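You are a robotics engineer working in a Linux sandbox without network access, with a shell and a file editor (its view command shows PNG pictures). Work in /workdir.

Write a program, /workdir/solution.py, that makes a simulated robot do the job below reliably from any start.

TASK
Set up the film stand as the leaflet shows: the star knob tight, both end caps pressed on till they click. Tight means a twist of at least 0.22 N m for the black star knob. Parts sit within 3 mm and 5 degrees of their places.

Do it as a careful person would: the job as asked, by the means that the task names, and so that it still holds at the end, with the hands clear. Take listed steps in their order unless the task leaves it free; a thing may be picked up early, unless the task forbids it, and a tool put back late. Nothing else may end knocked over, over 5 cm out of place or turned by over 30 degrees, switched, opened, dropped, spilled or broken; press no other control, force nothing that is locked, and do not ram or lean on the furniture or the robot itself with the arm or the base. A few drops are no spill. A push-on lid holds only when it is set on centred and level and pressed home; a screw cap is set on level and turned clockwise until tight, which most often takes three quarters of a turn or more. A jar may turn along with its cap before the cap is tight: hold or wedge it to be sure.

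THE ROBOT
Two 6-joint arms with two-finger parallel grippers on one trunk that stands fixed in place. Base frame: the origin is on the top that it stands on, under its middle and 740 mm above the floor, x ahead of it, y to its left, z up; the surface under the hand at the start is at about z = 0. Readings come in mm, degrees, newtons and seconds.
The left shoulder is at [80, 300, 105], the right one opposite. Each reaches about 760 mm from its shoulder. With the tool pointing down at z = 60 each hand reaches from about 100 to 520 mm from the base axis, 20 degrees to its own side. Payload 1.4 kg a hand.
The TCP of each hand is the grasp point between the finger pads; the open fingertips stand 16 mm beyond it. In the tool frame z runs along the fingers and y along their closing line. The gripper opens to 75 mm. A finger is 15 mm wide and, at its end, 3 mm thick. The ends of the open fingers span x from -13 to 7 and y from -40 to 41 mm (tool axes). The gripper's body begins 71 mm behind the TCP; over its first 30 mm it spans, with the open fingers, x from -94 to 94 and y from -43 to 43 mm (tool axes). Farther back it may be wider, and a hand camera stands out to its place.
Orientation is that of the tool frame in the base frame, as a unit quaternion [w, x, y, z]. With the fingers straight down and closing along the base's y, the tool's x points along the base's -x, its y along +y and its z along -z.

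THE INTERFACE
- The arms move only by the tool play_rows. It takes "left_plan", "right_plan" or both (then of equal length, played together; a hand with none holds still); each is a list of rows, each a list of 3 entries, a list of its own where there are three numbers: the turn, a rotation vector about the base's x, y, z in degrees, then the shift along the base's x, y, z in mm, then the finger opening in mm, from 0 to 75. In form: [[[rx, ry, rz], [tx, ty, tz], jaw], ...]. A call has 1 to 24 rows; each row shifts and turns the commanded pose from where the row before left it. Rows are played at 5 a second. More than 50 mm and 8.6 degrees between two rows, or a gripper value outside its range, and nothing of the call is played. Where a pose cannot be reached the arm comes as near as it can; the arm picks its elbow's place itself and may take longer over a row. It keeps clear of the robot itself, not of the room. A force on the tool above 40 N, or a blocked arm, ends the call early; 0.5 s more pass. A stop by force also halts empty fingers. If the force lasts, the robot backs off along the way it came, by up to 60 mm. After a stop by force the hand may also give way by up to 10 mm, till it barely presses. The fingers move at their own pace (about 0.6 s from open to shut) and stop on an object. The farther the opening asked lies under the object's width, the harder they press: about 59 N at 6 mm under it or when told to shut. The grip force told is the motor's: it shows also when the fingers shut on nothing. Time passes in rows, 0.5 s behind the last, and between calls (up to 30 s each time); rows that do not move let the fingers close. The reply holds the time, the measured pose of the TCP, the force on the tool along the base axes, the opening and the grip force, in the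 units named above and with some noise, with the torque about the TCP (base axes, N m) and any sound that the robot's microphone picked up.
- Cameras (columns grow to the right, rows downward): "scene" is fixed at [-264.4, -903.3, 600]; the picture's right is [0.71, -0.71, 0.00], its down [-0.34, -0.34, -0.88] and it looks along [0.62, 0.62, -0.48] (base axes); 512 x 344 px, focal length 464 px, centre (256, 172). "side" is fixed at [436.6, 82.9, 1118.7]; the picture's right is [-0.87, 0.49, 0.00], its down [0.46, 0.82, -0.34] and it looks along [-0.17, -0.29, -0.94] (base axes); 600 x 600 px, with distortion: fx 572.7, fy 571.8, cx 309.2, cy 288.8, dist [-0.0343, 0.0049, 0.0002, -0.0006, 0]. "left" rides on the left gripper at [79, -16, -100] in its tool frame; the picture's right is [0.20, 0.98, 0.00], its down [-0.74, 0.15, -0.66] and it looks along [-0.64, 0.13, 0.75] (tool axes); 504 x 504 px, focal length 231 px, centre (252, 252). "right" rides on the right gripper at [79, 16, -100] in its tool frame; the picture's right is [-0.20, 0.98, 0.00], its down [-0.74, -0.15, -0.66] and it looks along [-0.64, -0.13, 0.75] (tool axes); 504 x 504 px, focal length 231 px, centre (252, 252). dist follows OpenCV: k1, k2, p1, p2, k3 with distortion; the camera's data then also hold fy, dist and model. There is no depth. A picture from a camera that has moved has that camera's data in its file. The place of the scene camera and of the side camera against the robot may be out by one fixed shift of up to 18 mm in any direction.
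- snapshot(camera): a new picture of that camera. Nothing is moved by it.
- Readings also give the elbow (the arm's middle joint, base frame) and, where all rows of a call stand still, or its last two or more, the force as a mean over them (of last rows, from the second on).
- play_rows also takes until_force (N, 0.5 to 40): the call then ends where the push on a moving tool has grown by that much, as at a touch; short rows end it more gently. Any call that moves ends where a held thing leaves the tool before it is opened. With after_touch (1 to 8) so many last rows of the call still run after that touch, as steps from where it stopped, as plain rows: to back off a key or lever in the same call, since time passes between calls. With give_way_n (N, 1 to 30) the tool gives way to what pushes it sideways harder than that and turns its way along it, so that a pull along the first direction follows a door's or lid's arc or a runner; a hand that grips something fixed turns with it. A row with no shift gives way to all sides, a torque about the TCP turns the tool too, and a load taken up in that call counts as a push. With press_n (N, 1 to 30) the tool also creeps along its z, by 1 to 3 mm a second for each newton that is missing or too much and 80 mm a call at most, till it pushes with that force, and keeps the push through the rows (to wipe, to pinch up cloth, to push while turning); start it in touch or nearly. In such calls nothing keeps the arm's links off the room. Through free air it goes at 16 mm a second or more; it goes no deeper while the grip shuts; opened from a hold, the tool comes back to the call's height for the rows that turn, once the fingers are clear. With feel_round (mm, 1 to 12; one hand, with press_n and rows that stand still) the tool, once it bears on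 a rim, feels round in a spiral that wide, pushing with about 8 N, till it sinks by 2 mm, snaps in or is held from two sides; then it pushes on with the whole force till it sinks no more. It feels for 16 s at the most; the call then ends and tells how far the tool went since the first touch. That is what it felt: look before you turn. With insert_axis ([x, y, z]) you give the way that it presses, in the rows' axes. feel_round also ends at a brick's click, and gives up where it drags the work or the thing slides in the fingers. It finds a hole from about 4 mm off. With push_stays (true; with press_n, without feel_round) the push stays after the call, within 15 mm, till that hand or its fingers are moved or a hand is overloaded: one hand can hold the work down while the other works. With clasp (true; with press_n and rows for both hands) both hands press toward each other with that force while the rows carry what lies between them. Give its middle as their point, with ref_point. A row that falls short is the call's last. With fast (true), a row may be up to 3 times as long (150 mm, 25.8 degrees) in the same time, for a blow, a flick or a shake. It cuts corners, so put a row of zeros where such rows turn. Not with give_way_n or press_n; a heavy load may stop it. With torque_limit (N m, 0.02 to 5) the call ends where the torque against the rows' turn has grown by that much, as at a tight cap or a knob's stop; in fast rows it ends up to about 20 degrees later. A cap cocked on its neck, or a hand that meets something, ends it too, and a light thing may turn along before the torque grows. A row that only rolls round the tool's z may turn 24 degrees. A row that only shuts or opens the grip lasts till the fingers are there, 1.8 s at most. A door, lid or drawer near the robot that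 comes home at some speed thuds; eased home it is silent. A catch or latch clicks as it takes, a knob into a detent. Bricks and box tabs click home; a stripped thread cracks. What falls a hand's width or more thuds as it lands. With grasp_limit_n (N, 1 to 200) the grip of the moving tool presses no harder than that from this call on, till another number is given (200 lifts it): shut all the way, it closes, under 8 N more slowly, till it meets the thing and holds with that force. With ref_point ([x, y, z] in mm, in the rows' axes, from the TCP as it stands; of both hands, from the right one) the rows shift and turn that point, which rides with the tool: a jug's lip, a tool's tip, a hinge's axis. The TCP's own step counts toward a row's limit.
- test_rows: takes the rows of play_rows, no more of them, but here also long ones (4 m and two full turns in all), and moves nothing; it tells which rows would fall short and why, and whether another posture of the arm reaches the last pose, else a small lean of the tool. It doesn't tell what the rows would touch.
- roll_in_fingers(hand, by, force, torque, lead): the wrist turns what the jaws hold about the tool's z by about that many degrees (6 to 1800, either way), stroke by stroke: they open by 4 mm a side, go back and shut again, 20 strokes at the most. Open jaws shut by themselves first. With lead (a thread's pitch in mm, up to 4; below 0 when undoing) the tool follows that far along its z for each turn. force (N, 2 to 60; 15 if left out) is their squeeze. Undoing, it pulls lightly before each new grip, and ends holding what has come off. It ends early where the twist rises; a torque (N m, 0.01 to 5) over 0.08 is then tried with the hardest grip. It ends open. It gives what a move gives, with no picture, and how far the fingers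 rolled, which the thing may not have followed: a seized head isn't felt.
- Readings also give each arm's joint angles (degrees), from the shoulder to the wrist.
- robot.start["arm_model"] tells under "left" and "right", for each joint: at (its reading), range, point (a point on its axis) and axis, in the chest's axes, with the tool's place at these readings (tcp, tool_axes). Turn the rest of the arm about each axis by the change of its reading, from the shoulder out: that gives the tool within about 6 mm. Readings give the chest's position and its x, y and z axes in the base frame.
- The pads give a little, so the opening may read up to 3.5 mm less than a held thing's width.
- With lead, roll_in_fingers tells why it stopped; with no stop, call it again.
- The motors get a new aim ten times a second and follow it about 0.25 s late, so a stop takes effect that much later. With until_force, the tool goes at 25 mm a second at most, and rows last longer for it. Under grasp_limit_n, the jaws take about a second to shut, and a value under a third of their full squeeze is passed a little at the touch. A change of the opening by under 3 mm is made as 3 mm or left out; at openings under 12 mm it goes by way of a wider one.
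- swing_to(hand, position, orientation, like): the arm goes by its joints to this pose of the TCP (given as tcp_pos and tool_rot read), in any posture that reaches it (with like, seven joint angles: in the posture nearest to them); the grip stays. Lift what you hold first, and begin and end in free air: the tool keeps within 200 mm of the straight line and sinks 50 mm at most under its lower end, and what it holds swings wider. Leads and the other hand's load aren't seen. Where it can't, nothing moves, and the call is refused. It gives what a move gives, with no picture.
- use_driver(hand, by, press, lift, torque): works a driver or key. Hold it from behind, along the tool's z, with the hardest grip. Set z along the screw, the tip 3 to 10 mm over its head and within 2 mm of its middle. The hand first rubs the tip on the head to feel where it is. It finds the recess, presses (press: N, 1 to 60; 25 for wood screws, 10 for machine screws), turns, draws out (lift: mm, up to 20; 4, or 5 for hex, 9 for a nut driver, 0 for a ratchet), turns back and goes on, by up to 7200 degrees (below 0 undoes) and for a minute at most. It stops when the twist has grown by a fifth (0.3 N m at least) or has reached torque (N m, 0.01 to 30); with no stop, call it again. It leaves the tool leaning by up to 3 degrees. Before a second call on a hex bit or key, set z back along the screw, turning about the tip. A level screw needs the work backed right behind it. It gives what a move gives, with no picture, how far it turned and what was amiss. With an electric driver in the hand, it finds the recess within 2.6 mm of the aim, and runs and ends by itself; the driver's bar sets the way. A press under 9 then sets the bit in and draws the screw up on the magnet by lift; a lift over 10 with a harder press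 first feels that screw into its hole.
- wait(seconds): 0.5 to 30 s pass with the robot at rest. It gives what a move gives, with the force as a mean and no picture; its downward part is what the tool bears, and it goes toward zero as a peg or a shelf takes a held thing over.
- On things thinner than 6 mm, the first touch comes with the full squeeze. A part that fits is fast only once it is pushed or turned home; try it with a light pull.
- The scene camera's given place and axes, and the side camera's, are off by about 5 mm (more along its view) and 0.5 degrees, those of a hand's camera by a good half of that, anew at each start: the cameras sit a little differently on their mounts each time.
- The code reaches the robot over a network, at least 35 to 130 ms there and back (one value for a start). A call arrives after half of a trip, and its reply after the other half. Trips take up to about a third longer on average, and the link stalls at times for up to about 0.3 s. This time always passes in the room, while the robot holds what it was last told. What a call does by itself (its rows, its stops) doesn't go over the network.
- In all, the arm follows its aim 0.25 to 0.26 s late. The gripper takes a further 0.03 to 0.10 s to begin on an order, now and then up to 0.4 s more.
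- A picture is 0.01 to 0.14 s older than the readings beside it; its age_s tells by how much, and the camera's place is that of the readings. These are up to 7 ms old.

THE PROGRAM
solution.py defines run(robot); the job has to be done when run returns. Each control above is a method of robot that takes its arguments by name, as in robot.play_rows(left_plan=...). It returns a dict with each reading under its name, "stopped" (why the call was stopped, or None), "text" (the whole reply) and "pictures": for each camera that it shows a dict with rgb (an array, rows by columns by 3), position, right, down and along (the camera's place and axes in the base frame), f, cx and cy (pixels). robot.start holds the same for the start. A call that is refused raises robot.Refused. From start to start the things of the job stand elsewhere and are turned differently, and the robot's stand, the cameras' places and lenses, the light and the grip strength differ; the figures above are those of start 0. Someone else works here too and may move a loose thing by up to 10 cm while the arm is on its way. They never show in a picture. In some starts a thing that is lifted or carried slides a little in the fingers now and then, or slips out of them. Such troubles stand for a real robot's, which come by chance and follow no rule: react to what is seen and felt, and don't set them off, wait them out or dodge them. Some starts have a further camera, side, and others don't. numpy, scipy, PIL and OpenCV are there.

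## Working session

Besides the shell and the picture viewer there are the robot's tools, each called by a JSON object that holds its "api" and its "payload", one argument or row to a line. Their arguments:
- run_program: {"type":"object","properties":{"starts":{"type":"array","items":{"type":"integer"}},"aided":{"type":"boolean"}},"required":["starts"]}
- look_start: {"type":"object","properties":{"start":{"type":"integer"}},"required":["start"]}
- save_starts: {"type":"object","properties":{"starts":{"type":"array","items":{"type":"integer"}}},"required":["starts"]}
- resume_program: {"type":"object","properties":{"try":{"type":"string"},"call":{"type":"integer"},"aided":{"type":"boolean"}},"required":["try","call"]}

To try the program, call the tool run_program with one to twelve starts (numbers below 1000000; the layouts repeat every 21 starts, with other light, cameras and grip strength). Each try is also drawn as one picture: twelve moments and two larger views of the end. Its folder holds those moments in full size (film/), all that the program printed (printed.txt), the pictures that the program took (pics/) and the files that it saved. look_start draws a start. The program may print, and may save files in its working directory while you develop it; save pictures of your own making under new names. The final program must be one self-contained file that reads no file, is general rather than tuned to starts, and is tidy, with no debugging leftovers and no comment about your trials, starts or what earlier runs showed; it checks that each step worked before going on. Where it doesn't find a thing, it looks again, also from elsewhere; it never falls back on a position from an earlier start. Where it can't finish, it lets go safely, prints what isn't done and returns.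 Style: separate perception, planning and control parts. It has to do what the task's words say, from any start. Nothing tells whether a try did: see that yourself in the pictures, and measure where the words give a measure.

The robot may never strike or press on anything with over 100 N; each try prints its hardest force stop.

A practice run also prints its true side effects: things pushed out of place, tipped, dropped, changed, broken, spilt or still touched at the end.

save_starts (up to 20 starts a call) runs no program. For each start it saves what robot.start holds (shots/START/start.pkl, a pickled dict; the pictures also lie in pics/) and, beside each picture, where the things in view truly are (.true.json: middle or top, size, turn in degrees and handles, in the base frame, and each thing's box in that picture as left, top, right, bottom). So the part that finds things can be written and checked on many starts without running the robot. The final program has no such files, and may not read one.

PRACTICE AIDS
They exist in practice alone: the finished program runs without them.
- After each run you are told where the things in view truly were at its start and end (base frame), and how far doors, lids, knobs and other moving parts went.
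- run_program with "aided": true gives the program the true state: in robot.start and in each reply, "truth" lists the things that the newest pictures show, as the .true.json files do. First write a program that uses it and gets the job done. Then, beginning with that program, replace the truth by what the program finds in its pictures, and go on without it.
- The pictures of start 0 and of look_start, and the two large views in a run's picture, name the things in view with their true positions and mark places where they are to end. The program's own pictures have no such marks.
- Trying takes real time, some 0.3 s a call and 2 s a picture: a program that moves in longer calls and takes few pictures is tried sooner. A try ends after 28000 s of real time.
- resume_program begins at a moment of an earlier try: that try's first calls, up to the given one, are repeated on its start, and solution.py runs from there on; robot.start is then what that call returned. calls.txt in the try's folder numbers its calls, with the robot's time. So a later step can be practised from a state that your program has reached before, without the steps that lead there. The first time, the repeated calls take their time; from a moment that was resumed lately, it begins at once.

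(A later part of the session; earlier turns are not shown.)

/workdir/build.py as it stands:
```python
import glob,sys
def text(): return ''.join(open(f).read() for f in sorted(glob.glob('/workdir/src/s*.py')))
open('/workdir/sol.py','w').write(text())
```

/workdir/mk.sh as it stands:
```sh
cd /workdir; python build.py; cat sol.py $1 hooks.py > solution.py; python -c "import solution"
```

{"api": "run_program", "payload": {
  "starts": [500,501,502,503,504,505,506,507,508,509,510,511]
}}

```text
start 500: the program ran to its end; ended at 791 s after 450 calls; force stops 0; side effects: none; picture: runs/059_start500/film.png
truly, at the start (base frame, mm): cork brake disc middle [236.0, -126.0, 5.0], turned 140.0 degrees; red core plug middle [163.0, -214.0, 15.0], turned -84.0 degrees; black film roll middle [164.0, 25.0, 30.0], turned 127.0 degrees; yellow core plug middle [394.0, -49.0, 15.0], turned -46.0 degrees; steel pressure ring middle [185.0, -77.0, 5.0], turned -168.0 degrees; white guide roller middle [352.0, -188.0, 50.0], turned -68.0 degrees; white guide roller middle [478.0, -190.0, 38.0], turned 83.0 degrees; tie bar middle [249.0, -260.0, 5.0], turned 4.0 degrees; black star knob middle [565.0, -538.0, 12.0], turned -82.0 degrees; green end cap middle [481.0, -352.0, 8.0], turned 17.0 degrees; green end cap middle [700.0, -390.0, 8.0], turned 78.0 degrees; roller holder middle [569.0, -329.0, 20.0], turned -45.0 degrees; leaflet middle [632.0, -58.0, 133.0], turned -51.0 degrees
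truly, at the end (base frame, mm): cork brake disc middle [332.0, -163.0, 17.0], turned 47.0 degrees; red core plug middle [332.0, -162.0, 37.0], turned -51.0 degrees; black film roll middle [332.0, -163.0, 62.0], turned 83.0 degrees; yellow core plug middle [332.0, -163.0, 87.0], turned -57.0 degrees; steel pressure ring middle [332.0, -163.0, 107.0], turned -173.0 degrees; white guide roller middle [379.0, -237.0, 50.0], turned 163.0 degrees; white guide roller middle [439.0, -240.0, 50.0], turned 136.0 degrees; tie bar middle [408.0, -238.0, 92.0], turned -3.0 degrees; black star knob middle [332.0, -163.0, 124.0], turned -23.0 degrees; green end cap middle [378.0, -237.0, 106.0], turned 35.0 degrees; green end cap middle [438.0, -240.0, 106.0], turned 68.0 degrees; roller holder middle [569.0, -329.0, 20.0], turned -45.0 degrees
Setback: the steel pressure ring is not where it was.

start 501: the program ran to its end; ended at 840 s after 458 calls; force stops 0; side effects: none; picture: runs/059_start501/film.png
truly, at the start (base frame, mm): cork brake disc middle [356.0, 434.0, 5.0], turned 73.0 degrees; red core plug middle [437.0, 541.0, 15.0], turned 108.0 degrees; black film roll middle [228.0, 291.0, 30.0], turned 10.0 degrees; yellow core plug middle [314.0, 626.0, 15.0], turned -132.0 degrees; steel pressure ring middle [470.0, 359.0, 5.0], turned 171.0 degrees; white guide roller middle [487.0, -15.0, 38.0], turned 134.0 degrees; white guide roller middle [391.0, 110.0, 38.0], turned 65.0 degrees; tie bar middle [248.0, 148.0, 5.0], turned 153.0 degrees; black star knob middle [406.0, -153.0, 12.0], turned -151.0 degrees; green end cap middle [495.0, 168.0, 8.0], turned -10.0 degrees; green end cap middle [260.0, 42.0, 8.0], turned 40.0 degrees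; leaflet middle [630.0, 191.0, 133.0], turned -94.0 degrees; roller holder middle [420.0, 15.0, 20.0], turned -90.0 degrees
truly, at the end (base frame, mm): cork brake disc middle [371.0, 300.0, 17.0], turned 132.0 degrees; red core plug middle [370.0, 300.0, 37.0], turned 72.0 degrees; black film roll middle [370.0, 300.0, 62.0], turned -22.0 degrees; yellow core plug middle [370.0, 299.0, 87.0], turned 172.0 degrees; steel pressure ring middle [370.0, 299.0, 107.0], turned -170.0 degrees; white guide roller middle [390.0, 170.0, 50.0], turned -119.0 degrees; white guide roller middle [350.0, 216.0, 50.0], turned 59.0 degrees; tie bar middle [370.0, 192.0, 92.0], turned 132.0 degrees; black star knob middle [370.0, 300.0, 124.0], turned -118.0 degrees; green end cap middle [390.0, 170.0, 106.0], turned 62.0 degrees; green end cap middle [350.0, 215.0, 106.0], turned 74.0 degrees; roller holder middle [420.0, 15.0, 20.0], turned -90.0 degrees; leaflet middle [630.0, 191.0, 133.0], turned -94.0 degrees
Setback: the cork brake disc slipped out of the fingers.
Setback: the white guide roller slipped out of the fingers.

start 502: the program ran to its end; ended at 1291 s after 695 calls; force stops 0; side effects: none; picture: runs/059_start502/film.png
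truly, at the start (base frame, mm): cork brake disc middle [499.0, 417.0, 5.0], turned 60.0 degrees; red core plug middle [751.0, 280.0, 15.0], turned 161.0 degrees; black film roll middle [515.0, 148.0, 30.0], turned -128.0 degrees; yellow core plug middle [674.0, 458.0, 15.0], turned -119.0 degrees; steel pressure ring middle [315.0, 296.0, 5.0], turned 43.0 degrees; white guide roller middle [403.0, 205.0, 50.0], turned -168.0 degrees; white guide roller middle [436.0, 55.0, 38.0], turned 135.0 degrees; tie bar middle [354.0, -167.0, 5.0], turned -143.0 degrees; black star knob middle [223.0, -186.0, 12.0], turned -170.0 degrees; green end cap middle [230.0, 132.0, 8.0], turned 3.0 degrees; green end cap middle [139.0, 76.0, 8.0], turned 113.0 degrees; roller holder middle [272.0, -39.0, 20.0], turned -135.0 degrees; leaflet middle [598.0, -8.0, 133.0], turned -138.0 degrees
truly, at the end (base frame, mm): cork brake disc middle [439.0, 198.0, 17.0], turned 25.0 degrees; red core plug middle [439.0, 198.0, 37.0], turned 147.0 degrees; black film roll middle [439.0, 198.0, 62.0], turned -158.0 degrees; yellow core plug middle [438.0, 199.0, 87.0], turned -153.0 degrees; steel pressure ring middle [439.0, 198.0, 107.0], turned 28.0 degrees; white guide roller middle [364.0, 152.0, 50.0], turned 173.0 degrees; white guide roller middle [360.0, 92.0, 50.0], turned 106.0 degrees; tie bar middle [362.0, 123.0, 92.0], turned -93.0 degrees; black star knob middle [438.0, 198.0, 124.0], turned 39.0 degrees; green end cap middle [364.0, 152.0, 106.0], turned 13.0 degrees; green end cap middle [361.0, 92.0, 106.0], turned 156.0 degrees; roller holder middle [272.0, -39.0, 20.0], turned -135.0 degrees
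Setback: the red core plug has slid in the fingers.
Setback: the steel pressure ring slipped out of the fingers.
Setback: the black star knob slipped out of the fingers.
Setback: the cap does not click.
Setback: the cap does not click.
Setback: the green end cap does not go on its post.

start 503: the program ran to its end; ended at 680 s after 385 calls; force stops 0; side effects: none; picture: runs/059_start503/film.png
truly, at the start (base frame, mm): cork brake disc middle [283.0, -61.0, 5.0], turned -166.0 degrees; red core plug middle [106.0, -58.0, 15.0], turned 118.0 degrees; black film roll middle [254.0, 177.0, 30.0], turned 20.0 degrees; yellow core plug middle [481.0, -165.0, 15.0], turned 96.0 degrees; steel pressure ring middle [456.0, 5.0, 5.0], turned 119.0 degrees; white guide roller middle [319.0, -266.0, 50.0], turned 156.0 degrees; white guide roller middle [484.0, -467.0, 38.0], turned -26.0 degrees; tie bar middle [182.0, -386.0, 5.0], turned -109.0 degrees; black star knob middle [448.0, -588.0, 12.0], turned 10.0 degrees; green end cap middle [223.0, -272.0, 8.0], turned -108.0 degrees; green end cap middle [261.0, -477.0, 8.0], turned -15.0 degrees; roller holder middle [420.0, -485.0, 20.0], turned -90.0 degrees
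truly, at the end (base frame, mm): cork brake disc middle [370.0, -200.0, 17.0], turned 155.0 degrees; red core plug middle [370.0, -200.0, 37.0], turned 66.0 degrees; black film roll middle [369.0, -201.0, 62.0], turned -51.0 degrees; yellow core plug middle [370.0, -201.0, 87.0], turned 120.0 degrees; steel pressure ring middle [370.0, -201.0, 107.0], turned 92.0 degrees; white guide roller middle [389.0, -330.0, 50.0], turned -168.0 degrees; white guide roller middle [350.0, -285.0, 50.0], turned -25.0 degrees; tie bar middle [370.0, -308.0, 92.0], turned -48.0 degrees; black star knob middle [370.0, -200.0, 124.0], turned 91.0 degrees; green end cap middle [390.0, -330.0, 106.0], turned -90.0 degrees; green end cap middle [350.0, -285.0, 106.0], turned 23.0 degrees; roller holder middle [420.0, -485.0, 20.0], turned -90.0 degrees; leaflet middle [629.0, -272.0, 133.0], turned -90.0 degrees

start 504: the program ran to its end; ended at 638 s after 363 calls; force stops 0; side effects: none; picture: runs/059_start504/film.png
truly, at the start (base frame, mm): cork brake disc middle [344.0, 16.0, 5.0], turned -126.0 degrees; red core plug middle [520.0, 46.0, 15.0], turned 92.0 degrees; black film roll middle [454.0, -71.0, 30.0], turned 80.0 degrees; yellow core plug middle [146.0, -27.0, 15.0], turned 171.0 degrees; steel pressure ring middle [390.0, 150.0, 5.0], turned -4.0 degrees; white guide roller middle [481.0, -252.0, 38.0], turned 125.0 degrees; white guide roller middle [253.0, -227.0, 38.0], turned -173.0 degrees; tie bar middle [238.0, -198.0, 5.0], turned 162.0 degrees; black star knob middle [371.0, -678.0, 12.0], turned -105.0 degrees; green end cap middle [250.0, -327.0, 8.0], turned -105.0 degrees; green end cap middle [266.0, -587.0, 8.0],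 turned 151.0 degrees; roller holder middle [420.0, -485.0, 20.0], turned -90.0 degrees; leaflet middle [634.0, -231.0, 133.0], turned -97.0 degrees
truly, at the end (base frame, mm): cork brake disc middle [370.0, -200.0, 17.0], turned -148.0 degrees; red core plug middle [370.0, -200.0, 37.0], turned 83.0 degrees; black film roll middle [370.0, -200.0, 62.0], turned 54.0 degrees; yellow core plug middle [370.0, -200.0, 87.0], turned 111.0 degrees; steel pressure ring middle [369.0, -200.0, 107.0], turned -46.0 degrees; white guide roller middle [350.0, -286.0, 50.0], turned 100.0 degrees; white guide roller middle [390.0, -330.0, 50.0], turned 118.0 degrees; tie bar middle [370.0, -308.0, 92.0], turned 132.0 degrees; black star knob middle [370.0, -200.0, 124.0], turned -46.0 degrees; green end cap middle [390.0, -330.0, 106.0], turned -70.0 degrees; green end cap middle [350.0, -285.0, 106.0], turned -158.0 degrees; roller holder middle [420.0, -485.0, 20.0], turned -90.0 degrees
Setback: the black film roll slipped out of the fingers.

start 505: the program ran to its end; ended at 664 s after 382 calls; force stops 0; side effects: none; picture: runs/059_start505/film.png
truly, at the start (base frame, mm): cork brake disc middle [293.0, 310.0, 5.0], turned 6.0 degrees; red core plug middle [486.0, 294.0, 15.0], turned -19.0 degrees; black film roll middle [547.0, 211.0, 30.0], turned -84.0 degrees; yellow core plug middle [452.0, 451.0, 15.0], turned -29.0 degrees; steel pressure ring middle [622.0, 317.0, 5.0], turned 42.0 degrees; white guide roller middle [210.0, 186.0, 38.0], turned 149.0 degrees; white guide roller middle [71.0, -120.0, 38.0], turned -44.0 degrees; tie bar middle [265.0, 181.0, 5.0], turned 21.0 degrees; black star knob middle [156.0, -18.0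, 12.0], turned 85.0 degrees; green end cap middle [190.0, 134.0, 8.0], turned 80.0 degrees; green end cap middle [75.0, 42.0, 8.0], turned -118.0 degrees; roller holder middle [237.0, -74.0, 20.0], turned -135.0 degrees; leaflet middle [501.0, -92.0, 133.0], turned -131.0 degrees
truly, at the end (base frame, mm): cork brake disc middle [404.0, 163.0, 17.0], turned -14.0 degrees; red core plug middle [402.0, 163.0, 37.0], turned -67.0 degrees; black film roll middle [403.0, 163.0, 62.0], turned -93.0 degrees; yellow core plug middle [402.0, 163.0, 87.0], turned -69.0 degrees; steel pressure ring middle [402.0, 163.0, 107.0], turned 23.0 degrees; white guide roller middle [329.0, 117.0, 50.0], turned 135.0 degrees; white guide roller middle [325.0, 56.0, 50.0], turned 12.0 degrees; tie bar middle [327.0, 86.0, 92.0], turned -93.0 degrees; black star knob middle [403.0, 163.0, 124.0], turned -167.0 degrees; green end cap middle [329.0, 117.0, 106.0], turned 84.0 degrees; green end cap middle [325.0, 57.0, 106.0], turned -57.0 degrees; roller holder middle [237.0, -74.0, 20.0], turned -135.0 degrees; leaflet middle [501.0, -92.0, 133.0], turned -131.0 degrees

start 506: the program ran to its end; ended at 794 s after 440 calls; force stops 0; side effects: none; picture: runs/059_start506/film.png
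truly, at the start (base frame, mm): cork brake disc middle [432.0, 309.0, 5.0], turned -12.0 degrees; red core plug middle [381.0, 420.0, 15.0], turned 63.0 degrees; black film roll middle [669.0, 431.0, 30.0], turned -75.0 degrees; yellow core plug middle [286.0, 287.0, 15.0], turned -15.0 degrees; steel pressure ring middle [481.0, 558.0, 5.0], turned -4.0 degrees; white guide roller middle [123.0, -3.0, 38.0], turned -147.0 degrees; white guide roller middle [384.0, 134.0, 50.0], turned 15.0 degrees; tie bar middle [139.0, 118.0, 5.0], turned 74.0 degrees; black star knob middle [52.0, -89.0, 12.0], turned 53.0 degrees; green end cap middle [356.0, -150.0, 8.0], turned -95.0 degrees; green end cap middle [289.0, -156.0, 8.0], turned -44.0 degrees; roller holder middle [237.0, -74.0, 20.0], turned -135.0 degrees; leaflet middle [560.0, 0.0, 133.0], turned -130.0 degrees
truly, at the end (base frame, mm): cork brake disc middle [403.0, 162.0, 17.0], turned -24.0 degrees; red core plug middle [402.0, 163.0, 37.0], turned 8.0 degrees; black film roll middle [402.0, 163.0, 62.0], turned -106.0 degrees; yellow core plug middle [402.0, 163.0, 87.0], turned -31.0 degrees; steel pressure ring middle [403.0, 163.0, 107.0], turned -55.0 degrees; white guide roller middle [325.0, 57.0, 50.0], turned -104.0 degrees; white guide roller middle [328.0, 117.0, 50.0], turned 83.0 degrees; tie bar middle [327.0, 86.0, 92.0], turned 88.0 degrees; black star knob middle [403.0, 163.0, 124.0], turned 76.0 degrees; green end cap middle [325.0, 57.0, 106.0], turned 159.0 degrees; green end cap middle [329.0, 117.0, 106.0], turned -20.0 degrees; roller holder middle [237.0, -74.0, 20.0], turned -135.0 degrees
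Setback: the cork brake disc is not where it was.
Setback: the fingers did not get the black film roll.

start 507: the program ran to its end; ended at 706 s after 401 calls; force stops 0; side effects: none; picture: runs/059_start507/film.png
truly, at the start (base frame, mm): cork brake disc middle [46.0, -122.0, 5.0], turned 5.0 degrees; red core plug middle [238.0, 57.0, 15.0], turned -141.0 degrees; black film roll middle [171.0, 213.0, 30.0], turned 15.0 degrees; yellow core plug middle [201.0, -162.0, 15.0], turned 139.0 degrees; steel pressure ring middle [166.0, 80.0, 5.0], turned -56.0 degrees; white guide roller middle [658.0, -413.0, 38.0], turned -166.0 degrees; white guide roller middle [467.0, -259.0, 38.0], turned 89.0 degrees; tie bar middle [456.0, -406.0, 5.0], turned 84.0 degrees; black star knob middle [644.0, -317.0, 12.0], turned -143.0 degrees; green end cap middle [334.0, -319.0, 8.0], turned -165.0 degrees; green end cap middle [292.0, -298.0, 8.0], turned 89.0 degrees; roller holder middle [537.0, -261.0, 20.0], turned -38.0 degrees; leaflet middle [580.0, -3.0, 133.0], turned -37.0 degrees
truly, at the end (base frame, mm): cork brake disc middle [333.0, -92.0, 17.0], turned 27.0 degrees; red core plug middle [332.0, -92.0, 37.0], turned -162.0 degrees; black film roll middle [332.0, -91.0, 62.0], turned -71.0 degrees; yellow core plug middle [333.0, -91.0, 87.0], turned 151.0 degrees; steel pressure ring middle [333.0, -92.0, 107.0], turned -89.0 degrees; white guide roller middle [438.0, -170.0, 50.0], turned -143.0 degrees; white guide roller middle [378.0, -166.0, 50.0], turned 79.0 degrees; tie bar middle [408.0, -167.0, 92.0], turned 177.0 degrees; black star knob middle [332.0, -92.0, 124.0], turned -143.0 degrees; green end cap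 middle [438.0, -170.0, 106.0], turned -150.0 degrees; green end cap middle [378.0, -166.0, 106.0], turned 116.0 degrees
Setback: the black star knob can't be taken as planned.

start 508: the program ran to its end; ended at 690 s after 388 calls; force stops 0; side effects: none; picture: runs/059_start508/film.png
truly, at the start (base frame, mm): cork brake disc middle [286.0, 267.0, 5.0], turned -158.0 degrees; red core plug middle [525.0, 181.0, 15.0], turned 150.0 degrees; black film roll middle [440.0, 275.0, 30.0], turned 46.0 degrees; yellow core plug middle [548.0, 334.0, 15.0], turned 8.0 degrees; steel pressure ring middle [413.0, 19.0, 5.0], turned 157.0 degrees; white guide roller middle [387.0, -10.0, 38.0], turned 91.0 degrees; white guide roller middle [234.0, -18.0, 38.0], turned 117.0 degrees; tie bar middle [218.0, 181.0, 5.0], turned -92.0 degrees; black star knob middle [118.0, -61.0, 12.0], turned -176.0 degrees; green end cap middle [153.0, 130.0, 8.0], turned 105.0 degrees; green end cap middle [272.0, -163.0, 8.0], turned -83.0 degrees; roller holder middle [202.0, -110.0, 20.0], turned -135.0 degrees; leaflet middle [556.0, -75.0, 133.0], turned -143.0 degrees
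truly, at the end (base frame, mm): cork brake disc middle [367.0, 127.0, 17.0], turned 161.0 degrees; red core plug middle [367.0, 127.0, 37.0], turned 131.0 degrees; black film roll middle [367.0, 128.0, 62.0], turned 16.0 degrees; yellow core plug middle [368.0, 128.0, 87.0], turned -29.0 degrees; steel pressure ring middle [367.0, 128.0, 107.0], turned -123.0 degrees; white guide roller middle [290.0, 21.0, 50.0], turned 105.0 degrees; white guide roller middle [294.0, 81.0, 50.0], turned 145.0 degrees; tie bar middle [292.0, 52.0, 92.0], turned -93.0 degrees; black star knob middle [368.0, 127.0, 124.0], turned -86.0 degrees; green end cap middle [293.0, 81.0, 106.0], turned 102.0 degrees; green end cap middle [290.0, 21.0, 106.0], turned -88.0 degrees; roller holder middle [202.0, -110.0, 20.0], turned -135.0 degrees; leaflet middle [556.0, -75.0, 133.0], turned -143.0 degrees

start 509: the program ran to its end; ended at 417 s after 176 calls; force stops 0; side effects: none; picture: runs/059_start509/film.png
truly, at the start (base frame, mm): cork brake disc middle [468.0, 545.0, 5.0], turned 72.0 degrees; red core plug middle [351.0, 404.0, 15.0], turned -163.0 degrees; black film roll middle [628.0, 198.0, 30.0], turned 57.0 degrees; yellow core plug middle [545.0, 239.0, 15.0], turned -125.0 degrees; steel pressure ring middle [530.0, 378.0, 5.0], turned -134.0 degrees; white guide roller middle [390.0, 258.0, 50.0], turned 56.0 degrees; white guide roller middle [124.0, -74.0, 38.0], turned 151.0 degrees; tie bar middle [241.0, 322.0, 5.0], turned 52.0 degrees; black star knob middle [157.0, 73.0, 12.0], turned -25.0 degrees; green end cap middle [322.0, 312.0, 8.0], turned -131.0 degrees; green end cap middle [220.0, 90.0, 8.0], turned 166.0 degrees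; leaflet middle [435.0, -23.0, 133.0], turned -133.0 degrees; roller holder middle [237.0, -4.0, 20.0], turned -135.0 degrees
truly, at the end (base frame, mm): cork brake disc middle [403.0, 233.0, 17.0], turned 23.0 degrees; red core plug middle [403.0, 233.0, 37.0], turned 176.0 degrees; black film roll middle [637.0, 137.0, 30.0], turned 58.0 degrees; yellow core plug middle [545.0, 239.0, 15.0], turned -125.0 degrees; steel pressure ring middle [530.0, 378.0, 5.0], turned -134.0 degrees; white guide roller middle [449.0, 381.0, 38.0], turned 135.0 degrees; white guide roller middle [124.0, -74.0, 38.0], turned 151.0 degrees; tie bar middle [241.0, 322.0, 5.0], turned 52.0 degrees; black star knob middle [157.0, 73.0, 12.0], turned -25.0 degrees; green end cap middle [322.0, 312.0, 8.0], turned -131.0 degrees; green end cap middle [220.0, 90.0, 8.0], turned 166.0 degrees; leaflet middle [435.0, -23.0, 133.0], turned -133.0 degrees; roller holder middle [237.0, -4.0, 20.0], turned -135.0 degrees
Setback: the black film roll is not where it was.
Setback: there is no way to bring the black film roll to its place.
Setback: there is no way to bring the black film roll to its place.
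Can't finish: the black film roll was not found. Not fitted: black film roll, yellow core plug, steel pressure ring, black star knob, white guide roller, white guide roller, tie bar, green end cap, green end cap.

start 510: the program ran to its end; ended at 718 s after 420 calls; force stops 0; side effects: none; picture: runs/059_start510/film.png
truly, at the start (base frame, mm): cork brake disc middle [486.0, -20.0, 5.0], turned -46.0 degrees; red core plug middle [301.0, 41.0, 15.0], turned -20.0 degrees; black film roll middle [461.0, -267.0, 30.0], turned -61.0 degrees; yellow core plug middle [249.0, -268.0, 15.0], turned -162.0 degrees; steel pressure ring middle [325.0, 150.0, 5.0], turned 171.0 degrees; white guide roller middle [429.0, -571.0, 38.0], turned -52.0 degrees; white guide roller middle [233.0, -487.0, 38.0], turned 95.0 degrees; tie bar middle [283.0, -412.0, 5.0], turned 108.0 degrees; black star knob middle [310.0, -661.0, 12.0], turned 87.0 degrees; green end cap middle [182.0, -303.0, 8.0], turned 134.0 degrees; green end cap middle [148.0, -496.0, 8.0], turned 47.0 degrees; roller holder middle [420.0, -485.0, 20.0], turned -90.0 degrees; leaflet middle [633.0, -295.0, 133.0], turned -87.0 degrees
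truly, at the end (base frame, mm): cork brake disc middle [370.0, -200.0, 17.0], turned -51.0 degrees; red core plug middle [369.0, -200.0, 37.0], turned -49.0 degrees; black film roll middle [369.0, -200.0, 62.0], turned 12.0 degrees; yellow core plug middle [369.0, -200.0, 87.0], turned 137.0 degrees; steel pressure ring middle [370.0, -201.0, 107.0], turned 124.0 degrees; white guide roller middle [390.0, -330.0, 50.0], turned -18.0 degrees; white guide roller middle [350.0, -284.0, 50.0], turned 146.0 degrees; tie bar middle [370.0, -308.0, 92.0], turned 131.0 degrees; black star knob middle [370.0, -200.0, 124.0], turned 164.0 degrees; green end cap middle [390.0, -330.0, 106.0], turned 178.0 degrees; green end cap middle [350.0, -285.0, 106.0], turned 112.0 degrees; roller holder middle [420.0, -485.0, 20.0], turned -90.0 degrees; leaflet middle [633.0, -295.0, 133.0], turned -87.0 degrees
Setback: the white guide roller slipped out of the fingers.

start 511: the program ran to its end; ended at 1002 s after 556 calls; force stops 0; side effects: none; picture: runs/059_start511/film.png
truly, at the start (base frame, mm): cork brake disc middle [154.0, 244.0, 5.0], turned 149.0 degrees; red core plug middle [567.0, 380.0, 15.0], turned 168.0 degrees; black film roll middle [236.0, 386.0, 30.0], turned 152.0 degrees; yellow core plug middle [348.0, 461.0, 15.0], turned -113.0 degrees; steel pressure ring middle [515.0, 200.0, 5.0], turned -170.0 degrees; white guide roller middle [139.0, -53.0, 38.0], turned -176.0 degrees; white guide roller middle [134.0, 37.0, 38.0], turned 150.0 degrees; tie bar middle [159.0, 125.0, 5.0], turned 128.0 degrees; black star knob middle [206.0, -175.0, 12.0], turned 138.0 degrees; green end cap middle [305.0, 323.0, 8.0], turned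 86.0 degrees; green end cap middle [263.0, 241.0, 8.0], turned 103.0 degrees; leaflet middle [503.0, -37.0, 133.0], turned -130.0 degrees; roller holder middle [237.0, -4.0, 20.0], turned -135.0 degrees
truly, at the end (base frame, mm): cork brake disc middle [402.0, 233.0, 17.0], turned -137.0 degrees; red core plug middle [402.0, 233.0, 37.0], turned 156.0 degrees; black film roll middle [403.0, 233.0, 62.0], turned 106.0 degrees; yellow core plug middle [402.0, 234.0, 87.0], turned -147.0 degrees; steel pressure ring middle [403.0, 233.0, 107.0], turned 157.0 degrees; white guide roller middle [325.0, 128.0, 50.0], turned -133.0 degrees; white guide roller middle [328.0, 188.0, 50.0], turned -167.0 degrees; tie bar middle [327.0, 158.0, 92.0], turned 87.0 degrees; black star knob middle [403.0, 233.0, 124.0], turned 132.0 degrees; green end cap middle [329.0, 187.0, 106.0], turned -167.0 degrees; green end cap middle [325.0, 127.0, 106.0], turned 102.0 degrees; roller holder middle [237.0, -4.0, 20.0], turned -135.0 degrees; leaflet middle [503.0, -37.0, 133.0], turned -130.0 degrees
Setback: the green end cap is not where it was.
Setback: the cap does not click.
Setback: the cap does not click.
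Setback: the cap does not click.
Setback: the cap does not click.
```

```bash
cd /workdir; bash mk.sh
```

```text
(no output)
```

{"api": "run_program", "payload": {
  "starts": [502,509,511,506]
}}

```text
start 502: the program ran to its end; ended at 1168 s after 648 calls; force stops 0; side effects: none; picture: runs/060_start502/film.png
truly, at the start (base frame, mm): cork brake disc middle [499.0, 417.0, 5.0], turned 60.0 degrees; red core plug middle [751.0, 280.0, 15.0], turned 161.0 degrees; black film roll middle [515.0, 148.0, 30.0], turned -128.0 degrees; yellow core plug middle [674.0, 458.0, 15.0], turned -119.0 degrees; steel pressure ring middle [315.0, 296.0, 5.0], turned 43.0 degrees; white guide roller middle [403.0, 205.0, 50.0], turned -168.0 degrees; white guide roller middle [436.0, 55.0, 38.0], turned 135.0 degrees; tie bar middle [354.0, -167.0, 5.0], turned -143.0 degrees; black star knob middle [223.0, -186.0, 12.0], turned -170.0 degrees; green end cap middle [230.0, 132.0, 8.0], turned 3.0 degrees; green end cap middle [139.0, 76.0, 8.0], turned 113.0 degrees; roller holder middle [272.0, -39.0, 20.0], turned -135.0 degrees; leaflet middle [598.0, -8.0, 133.0], turned -138.0 degrees
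truly, at the end (base frame, mm): cork brake disc middle [438.0, 198.0, 17.0], turned 26.0 degrees; red core plug middle [438.0, 198.0, 37.0], turned 148.0 degrees; black film roll middle [438.0, 198.0, 62.0], turned -156.0 degrees; yellow core plug middle [438.0, 198.0, 87.0], turned -153.0 degrees; steel pressure ring middle [438.0, 198.0, 107.0], turned 27.0 degrees; white guide roller middle [364.0, 152.0, 50.0], turned 174.0 degrees; white guide roller middle [360.0, 92.0, 50.0], turned 117.0 degrees; tie bar middle [362.0, 122.0, 92.0], turned -93.0 degrees; black star knob middle [438.0, 198.0, 124.0], turned -56.0 degrees; green end cap middle [364.0, 152.0, 106.0], turned 10.0 degrees; green end cap middle [361.0, 92.0, 106.0], turned 158.0 degrees; roller holder middle [272.0, -39.0, 20.0], turned -135.0 degrees
Setback: the cap does not click.
Setback: the cap does not click.
Setback: the cap does not click.
Setback: the cap does not click.

start 509: the program ran to its end; ended at 694 s after 410 calls; force stops 0; side effects: none; picture: runs/060_start509/film.png
truly, at the start (base frame, mm): cork brake disc middle [468.0, 545.0, 5.0], turned 72.0 degrees; red core plug middle [351.0, 404.0, 15.0], turned -163.0 degrees; black film roll middle [628.0, 198.0, 30.0], turned 57.0 degrees; yellow core plug middle [545.0, 239.0, 15.0], turned -125.0 degrees; steel pressure ring middle [530.0, 378.0, 5.0], turned -134.0 degrees; white guide roller middle [390.0, 258.0, 50.0], turned 56.0 degrees; white guide roller middle [124.0, -74.0, 38.0], turned 151.0 degrees; tie bar middle [241.0, 322.0, 5.0], turned 52.0 degrees; black star knob middle [157.0, 73.0, 12.0], turned -25.0 degrees; green end cap middle [322.0, 312.0, 8.0], turned -131.0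 degrees; green end cap middle [220.0, 90.0, 8.0], turned 166.0 degrees; leaflet middle [435.0, -23.0, 133.0], turned -133.0 degrees; roller holder middle [237.0, -4.0, 20.0], turned -135.0 degrees
truly, at the end (base frame, mm): cork brake disc middle [403.0, 233.0, 17.0], turned 23.0 degrees; red core plug middle [403.0, 234.0, 37.0], turned 178.0 degrees; black film roll middle [402.0, 234.0, 62.0], turned 139.0 degrees; yellow core plug middle [403.0, 234.0, 87.0], turned -92.0 degrees; steel pressure ring middle [403.0, 234.0, 107.0], turned -163.0 degrees; white guide roller middle [325.0, 128.0, 50.0], turned 75.0 degrees; white guide roller middle [329.0, 188.0, 50.0], turned -163.0 degrees; tie bar middle [327.0, 157.0, 92.0], turned -93.0 degrees; black star knob middle [403.0, 233.0, 124.0], turned -7.0 degrees; green end cap middle [325.0, 127.0, 106.0], turned 178.0 degrees; green end cap middle [329.0, 187.0, 106.0], turned -158.0 degrees; leaflet middle [435.0, -23.0, 133.0], turned -133.0 degrees; roller holder middle [237.0, -4.0, 20.0], turned -135.0 degrees

start 511: the program ran to its end; ended at 945 s after 527 calls; force stops 0; side effects: none; picture: runs/060_start511/film.png
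truly, at the start (base frame, mm): cork brake disc middle [154.0, 244.0, 5.0], turned 149.0 degrees; red core plug middle [567.0, 380.0, 15.0], turned 168.0 degrees; black film roll middle [236.0, 386.0, 30.0], turned 152.0 degrees; yellow core plug middle [348.0, 461.0, 15.0], turned -113.0 degrees; steel pressure ring middle [515.0, 200.0, 5.0], turned -170.0 degrees; white guide roller middle [139.0, -53.0, 38.0], turned -176.0 degrees; white guide roller middle [134.0, 37.0, 38.0], turned 150.0 degrees; tie bar middle [159.0, 125.0, 5.0], turned 128.0 degrees; black star knob middle [206.0, -175.0, 12.0], turned 138.0 degrees; green end cap middle [305.0, 323.0, 8.0], turned 86.0 degrees; green end cap middle [263.0, 241.0, 8.0], turned 103.0 degrees; leaflet middle [503.0, -37.0, 133.0], turned -130.0 degrees; roller holder middle [237.0, -4.0, 20.0], turned -135.0 degrees
truly, at the end (base frame, mm): cork brake disc middle [402.0, 233.0, 17.0], turned -138.0 degrees; red core plug middle [402.0, 233.0, 37.0], turned 156.0 degrees; black film roll middle [402.0, 233.0, 62.0], turned 105.0 degrees; yellow core plug middle [402.0, 233.0, 87.0], turned -146.0 degrees; steel pressure ring middle [403.0, 233.0, 107.0], turned 136.0 degrees; white guide roller middle [329.0, 187.0, 50.0], turned -134.0 degrees; white guide roller middle [326.0, 127.0, 50.0], turned -169.0 degrees; tie bar middle [327.0, 157.0, 92.0], turned 87.0 degrees; black star knob middle [403.0, 233.0, 124.0], turned 133.0 degrees; green end cap middle [329.0, 187.0, 106.0], turned 141.0 degrees; green end cap middle [325.0, 127.0, 106.0], turned 102.0 degrees; roller holder middle [237.0, -4.0, 20.0], turned -135.0 degrees; leaflet middle [503.0, -37.0, 133.0], turned -130.0 degrees
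Setback: the cap does not click.
Setback: the cap does not click.
Setback: the cap does not click.

start 506: the program ran to its end; ended at 742 s after 408 calls; force stops 0; side effects: none; picture: runs/060_start506/film.png
truly, at the start (base frame, mm): cork brake disc middle [432.0, 309.0, 5.0], turned -12.0 degrees; red core plug middle [381.0, 420.0, 15.0], turned 63.0 degrees; black film roll middle [669.0, 431.0, 30.0], turned -75.0 degrees; yellow core plug middle [286.0, 287.0, 15.0], turned -15.0 degrees; steel pressure ring middle [481.0, 558.0, 5.0], turned -4.0 degrees; white guide roller middle [123.0, -3.0, 38.0], turned -147.0 degrees; white guide roller middle [384.0, 134.0, 50.0], turned 15.0 degrees; tie bar middle [139.0, 118.0, 5.0], turned 74.0 degrees; black star knob middle [52.0, -89.0, 12.0], turned 53.0 degrees; green end cap middle [356.0, -150.0, 8.0], turned -95.0 degrees; green end cap middle [289.0, -156.0, 8.0], turned -44.0 degrees; roller holder middle [237.0, -74.0, 20.0], turned -135.0 degrees; leaflet middle [560.0, 0.0, 133.0], turned -130.0 degrees
truly, at the end (base frame, mm): cork brake disc middle [402.0, 163.0, 17.0], turned -32.0 degrees; red core plug middle [403.0, 163.0, 37.0], turned 7.0 degrees; black film roll middle [403.0, 163.0, 62.0], turned -108.0 degrees; yellow core plug middle [402.0, 163.0, 87.0], turned -32.0 degrees; steel pressure ring middle [402.0, 162.0, 107.0], turned -54.0 degrees; white guide roller middle [326.0, 56.0, 50.0], turned -105.0 degrees; white guide roller middle [329.0, 116.0, 50.0], turned 82.0 degrees; tie bar middle [326.0, 86.0, 92.0], turned 87.0 degrees; black star knob middle [403.0, 163.0, 124.0], turned 75.0 degrees; green end cap middle [325.0, 57.0,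 106.0], turned 159.0 degrees; green end cap middle [329.0, 117.0, 106.0], turned -20.0 degrees; roller holder middle [237.0, -74.0, 20.0], turned -135.0 degrees
Setback: the red core plug is not where it was.
```

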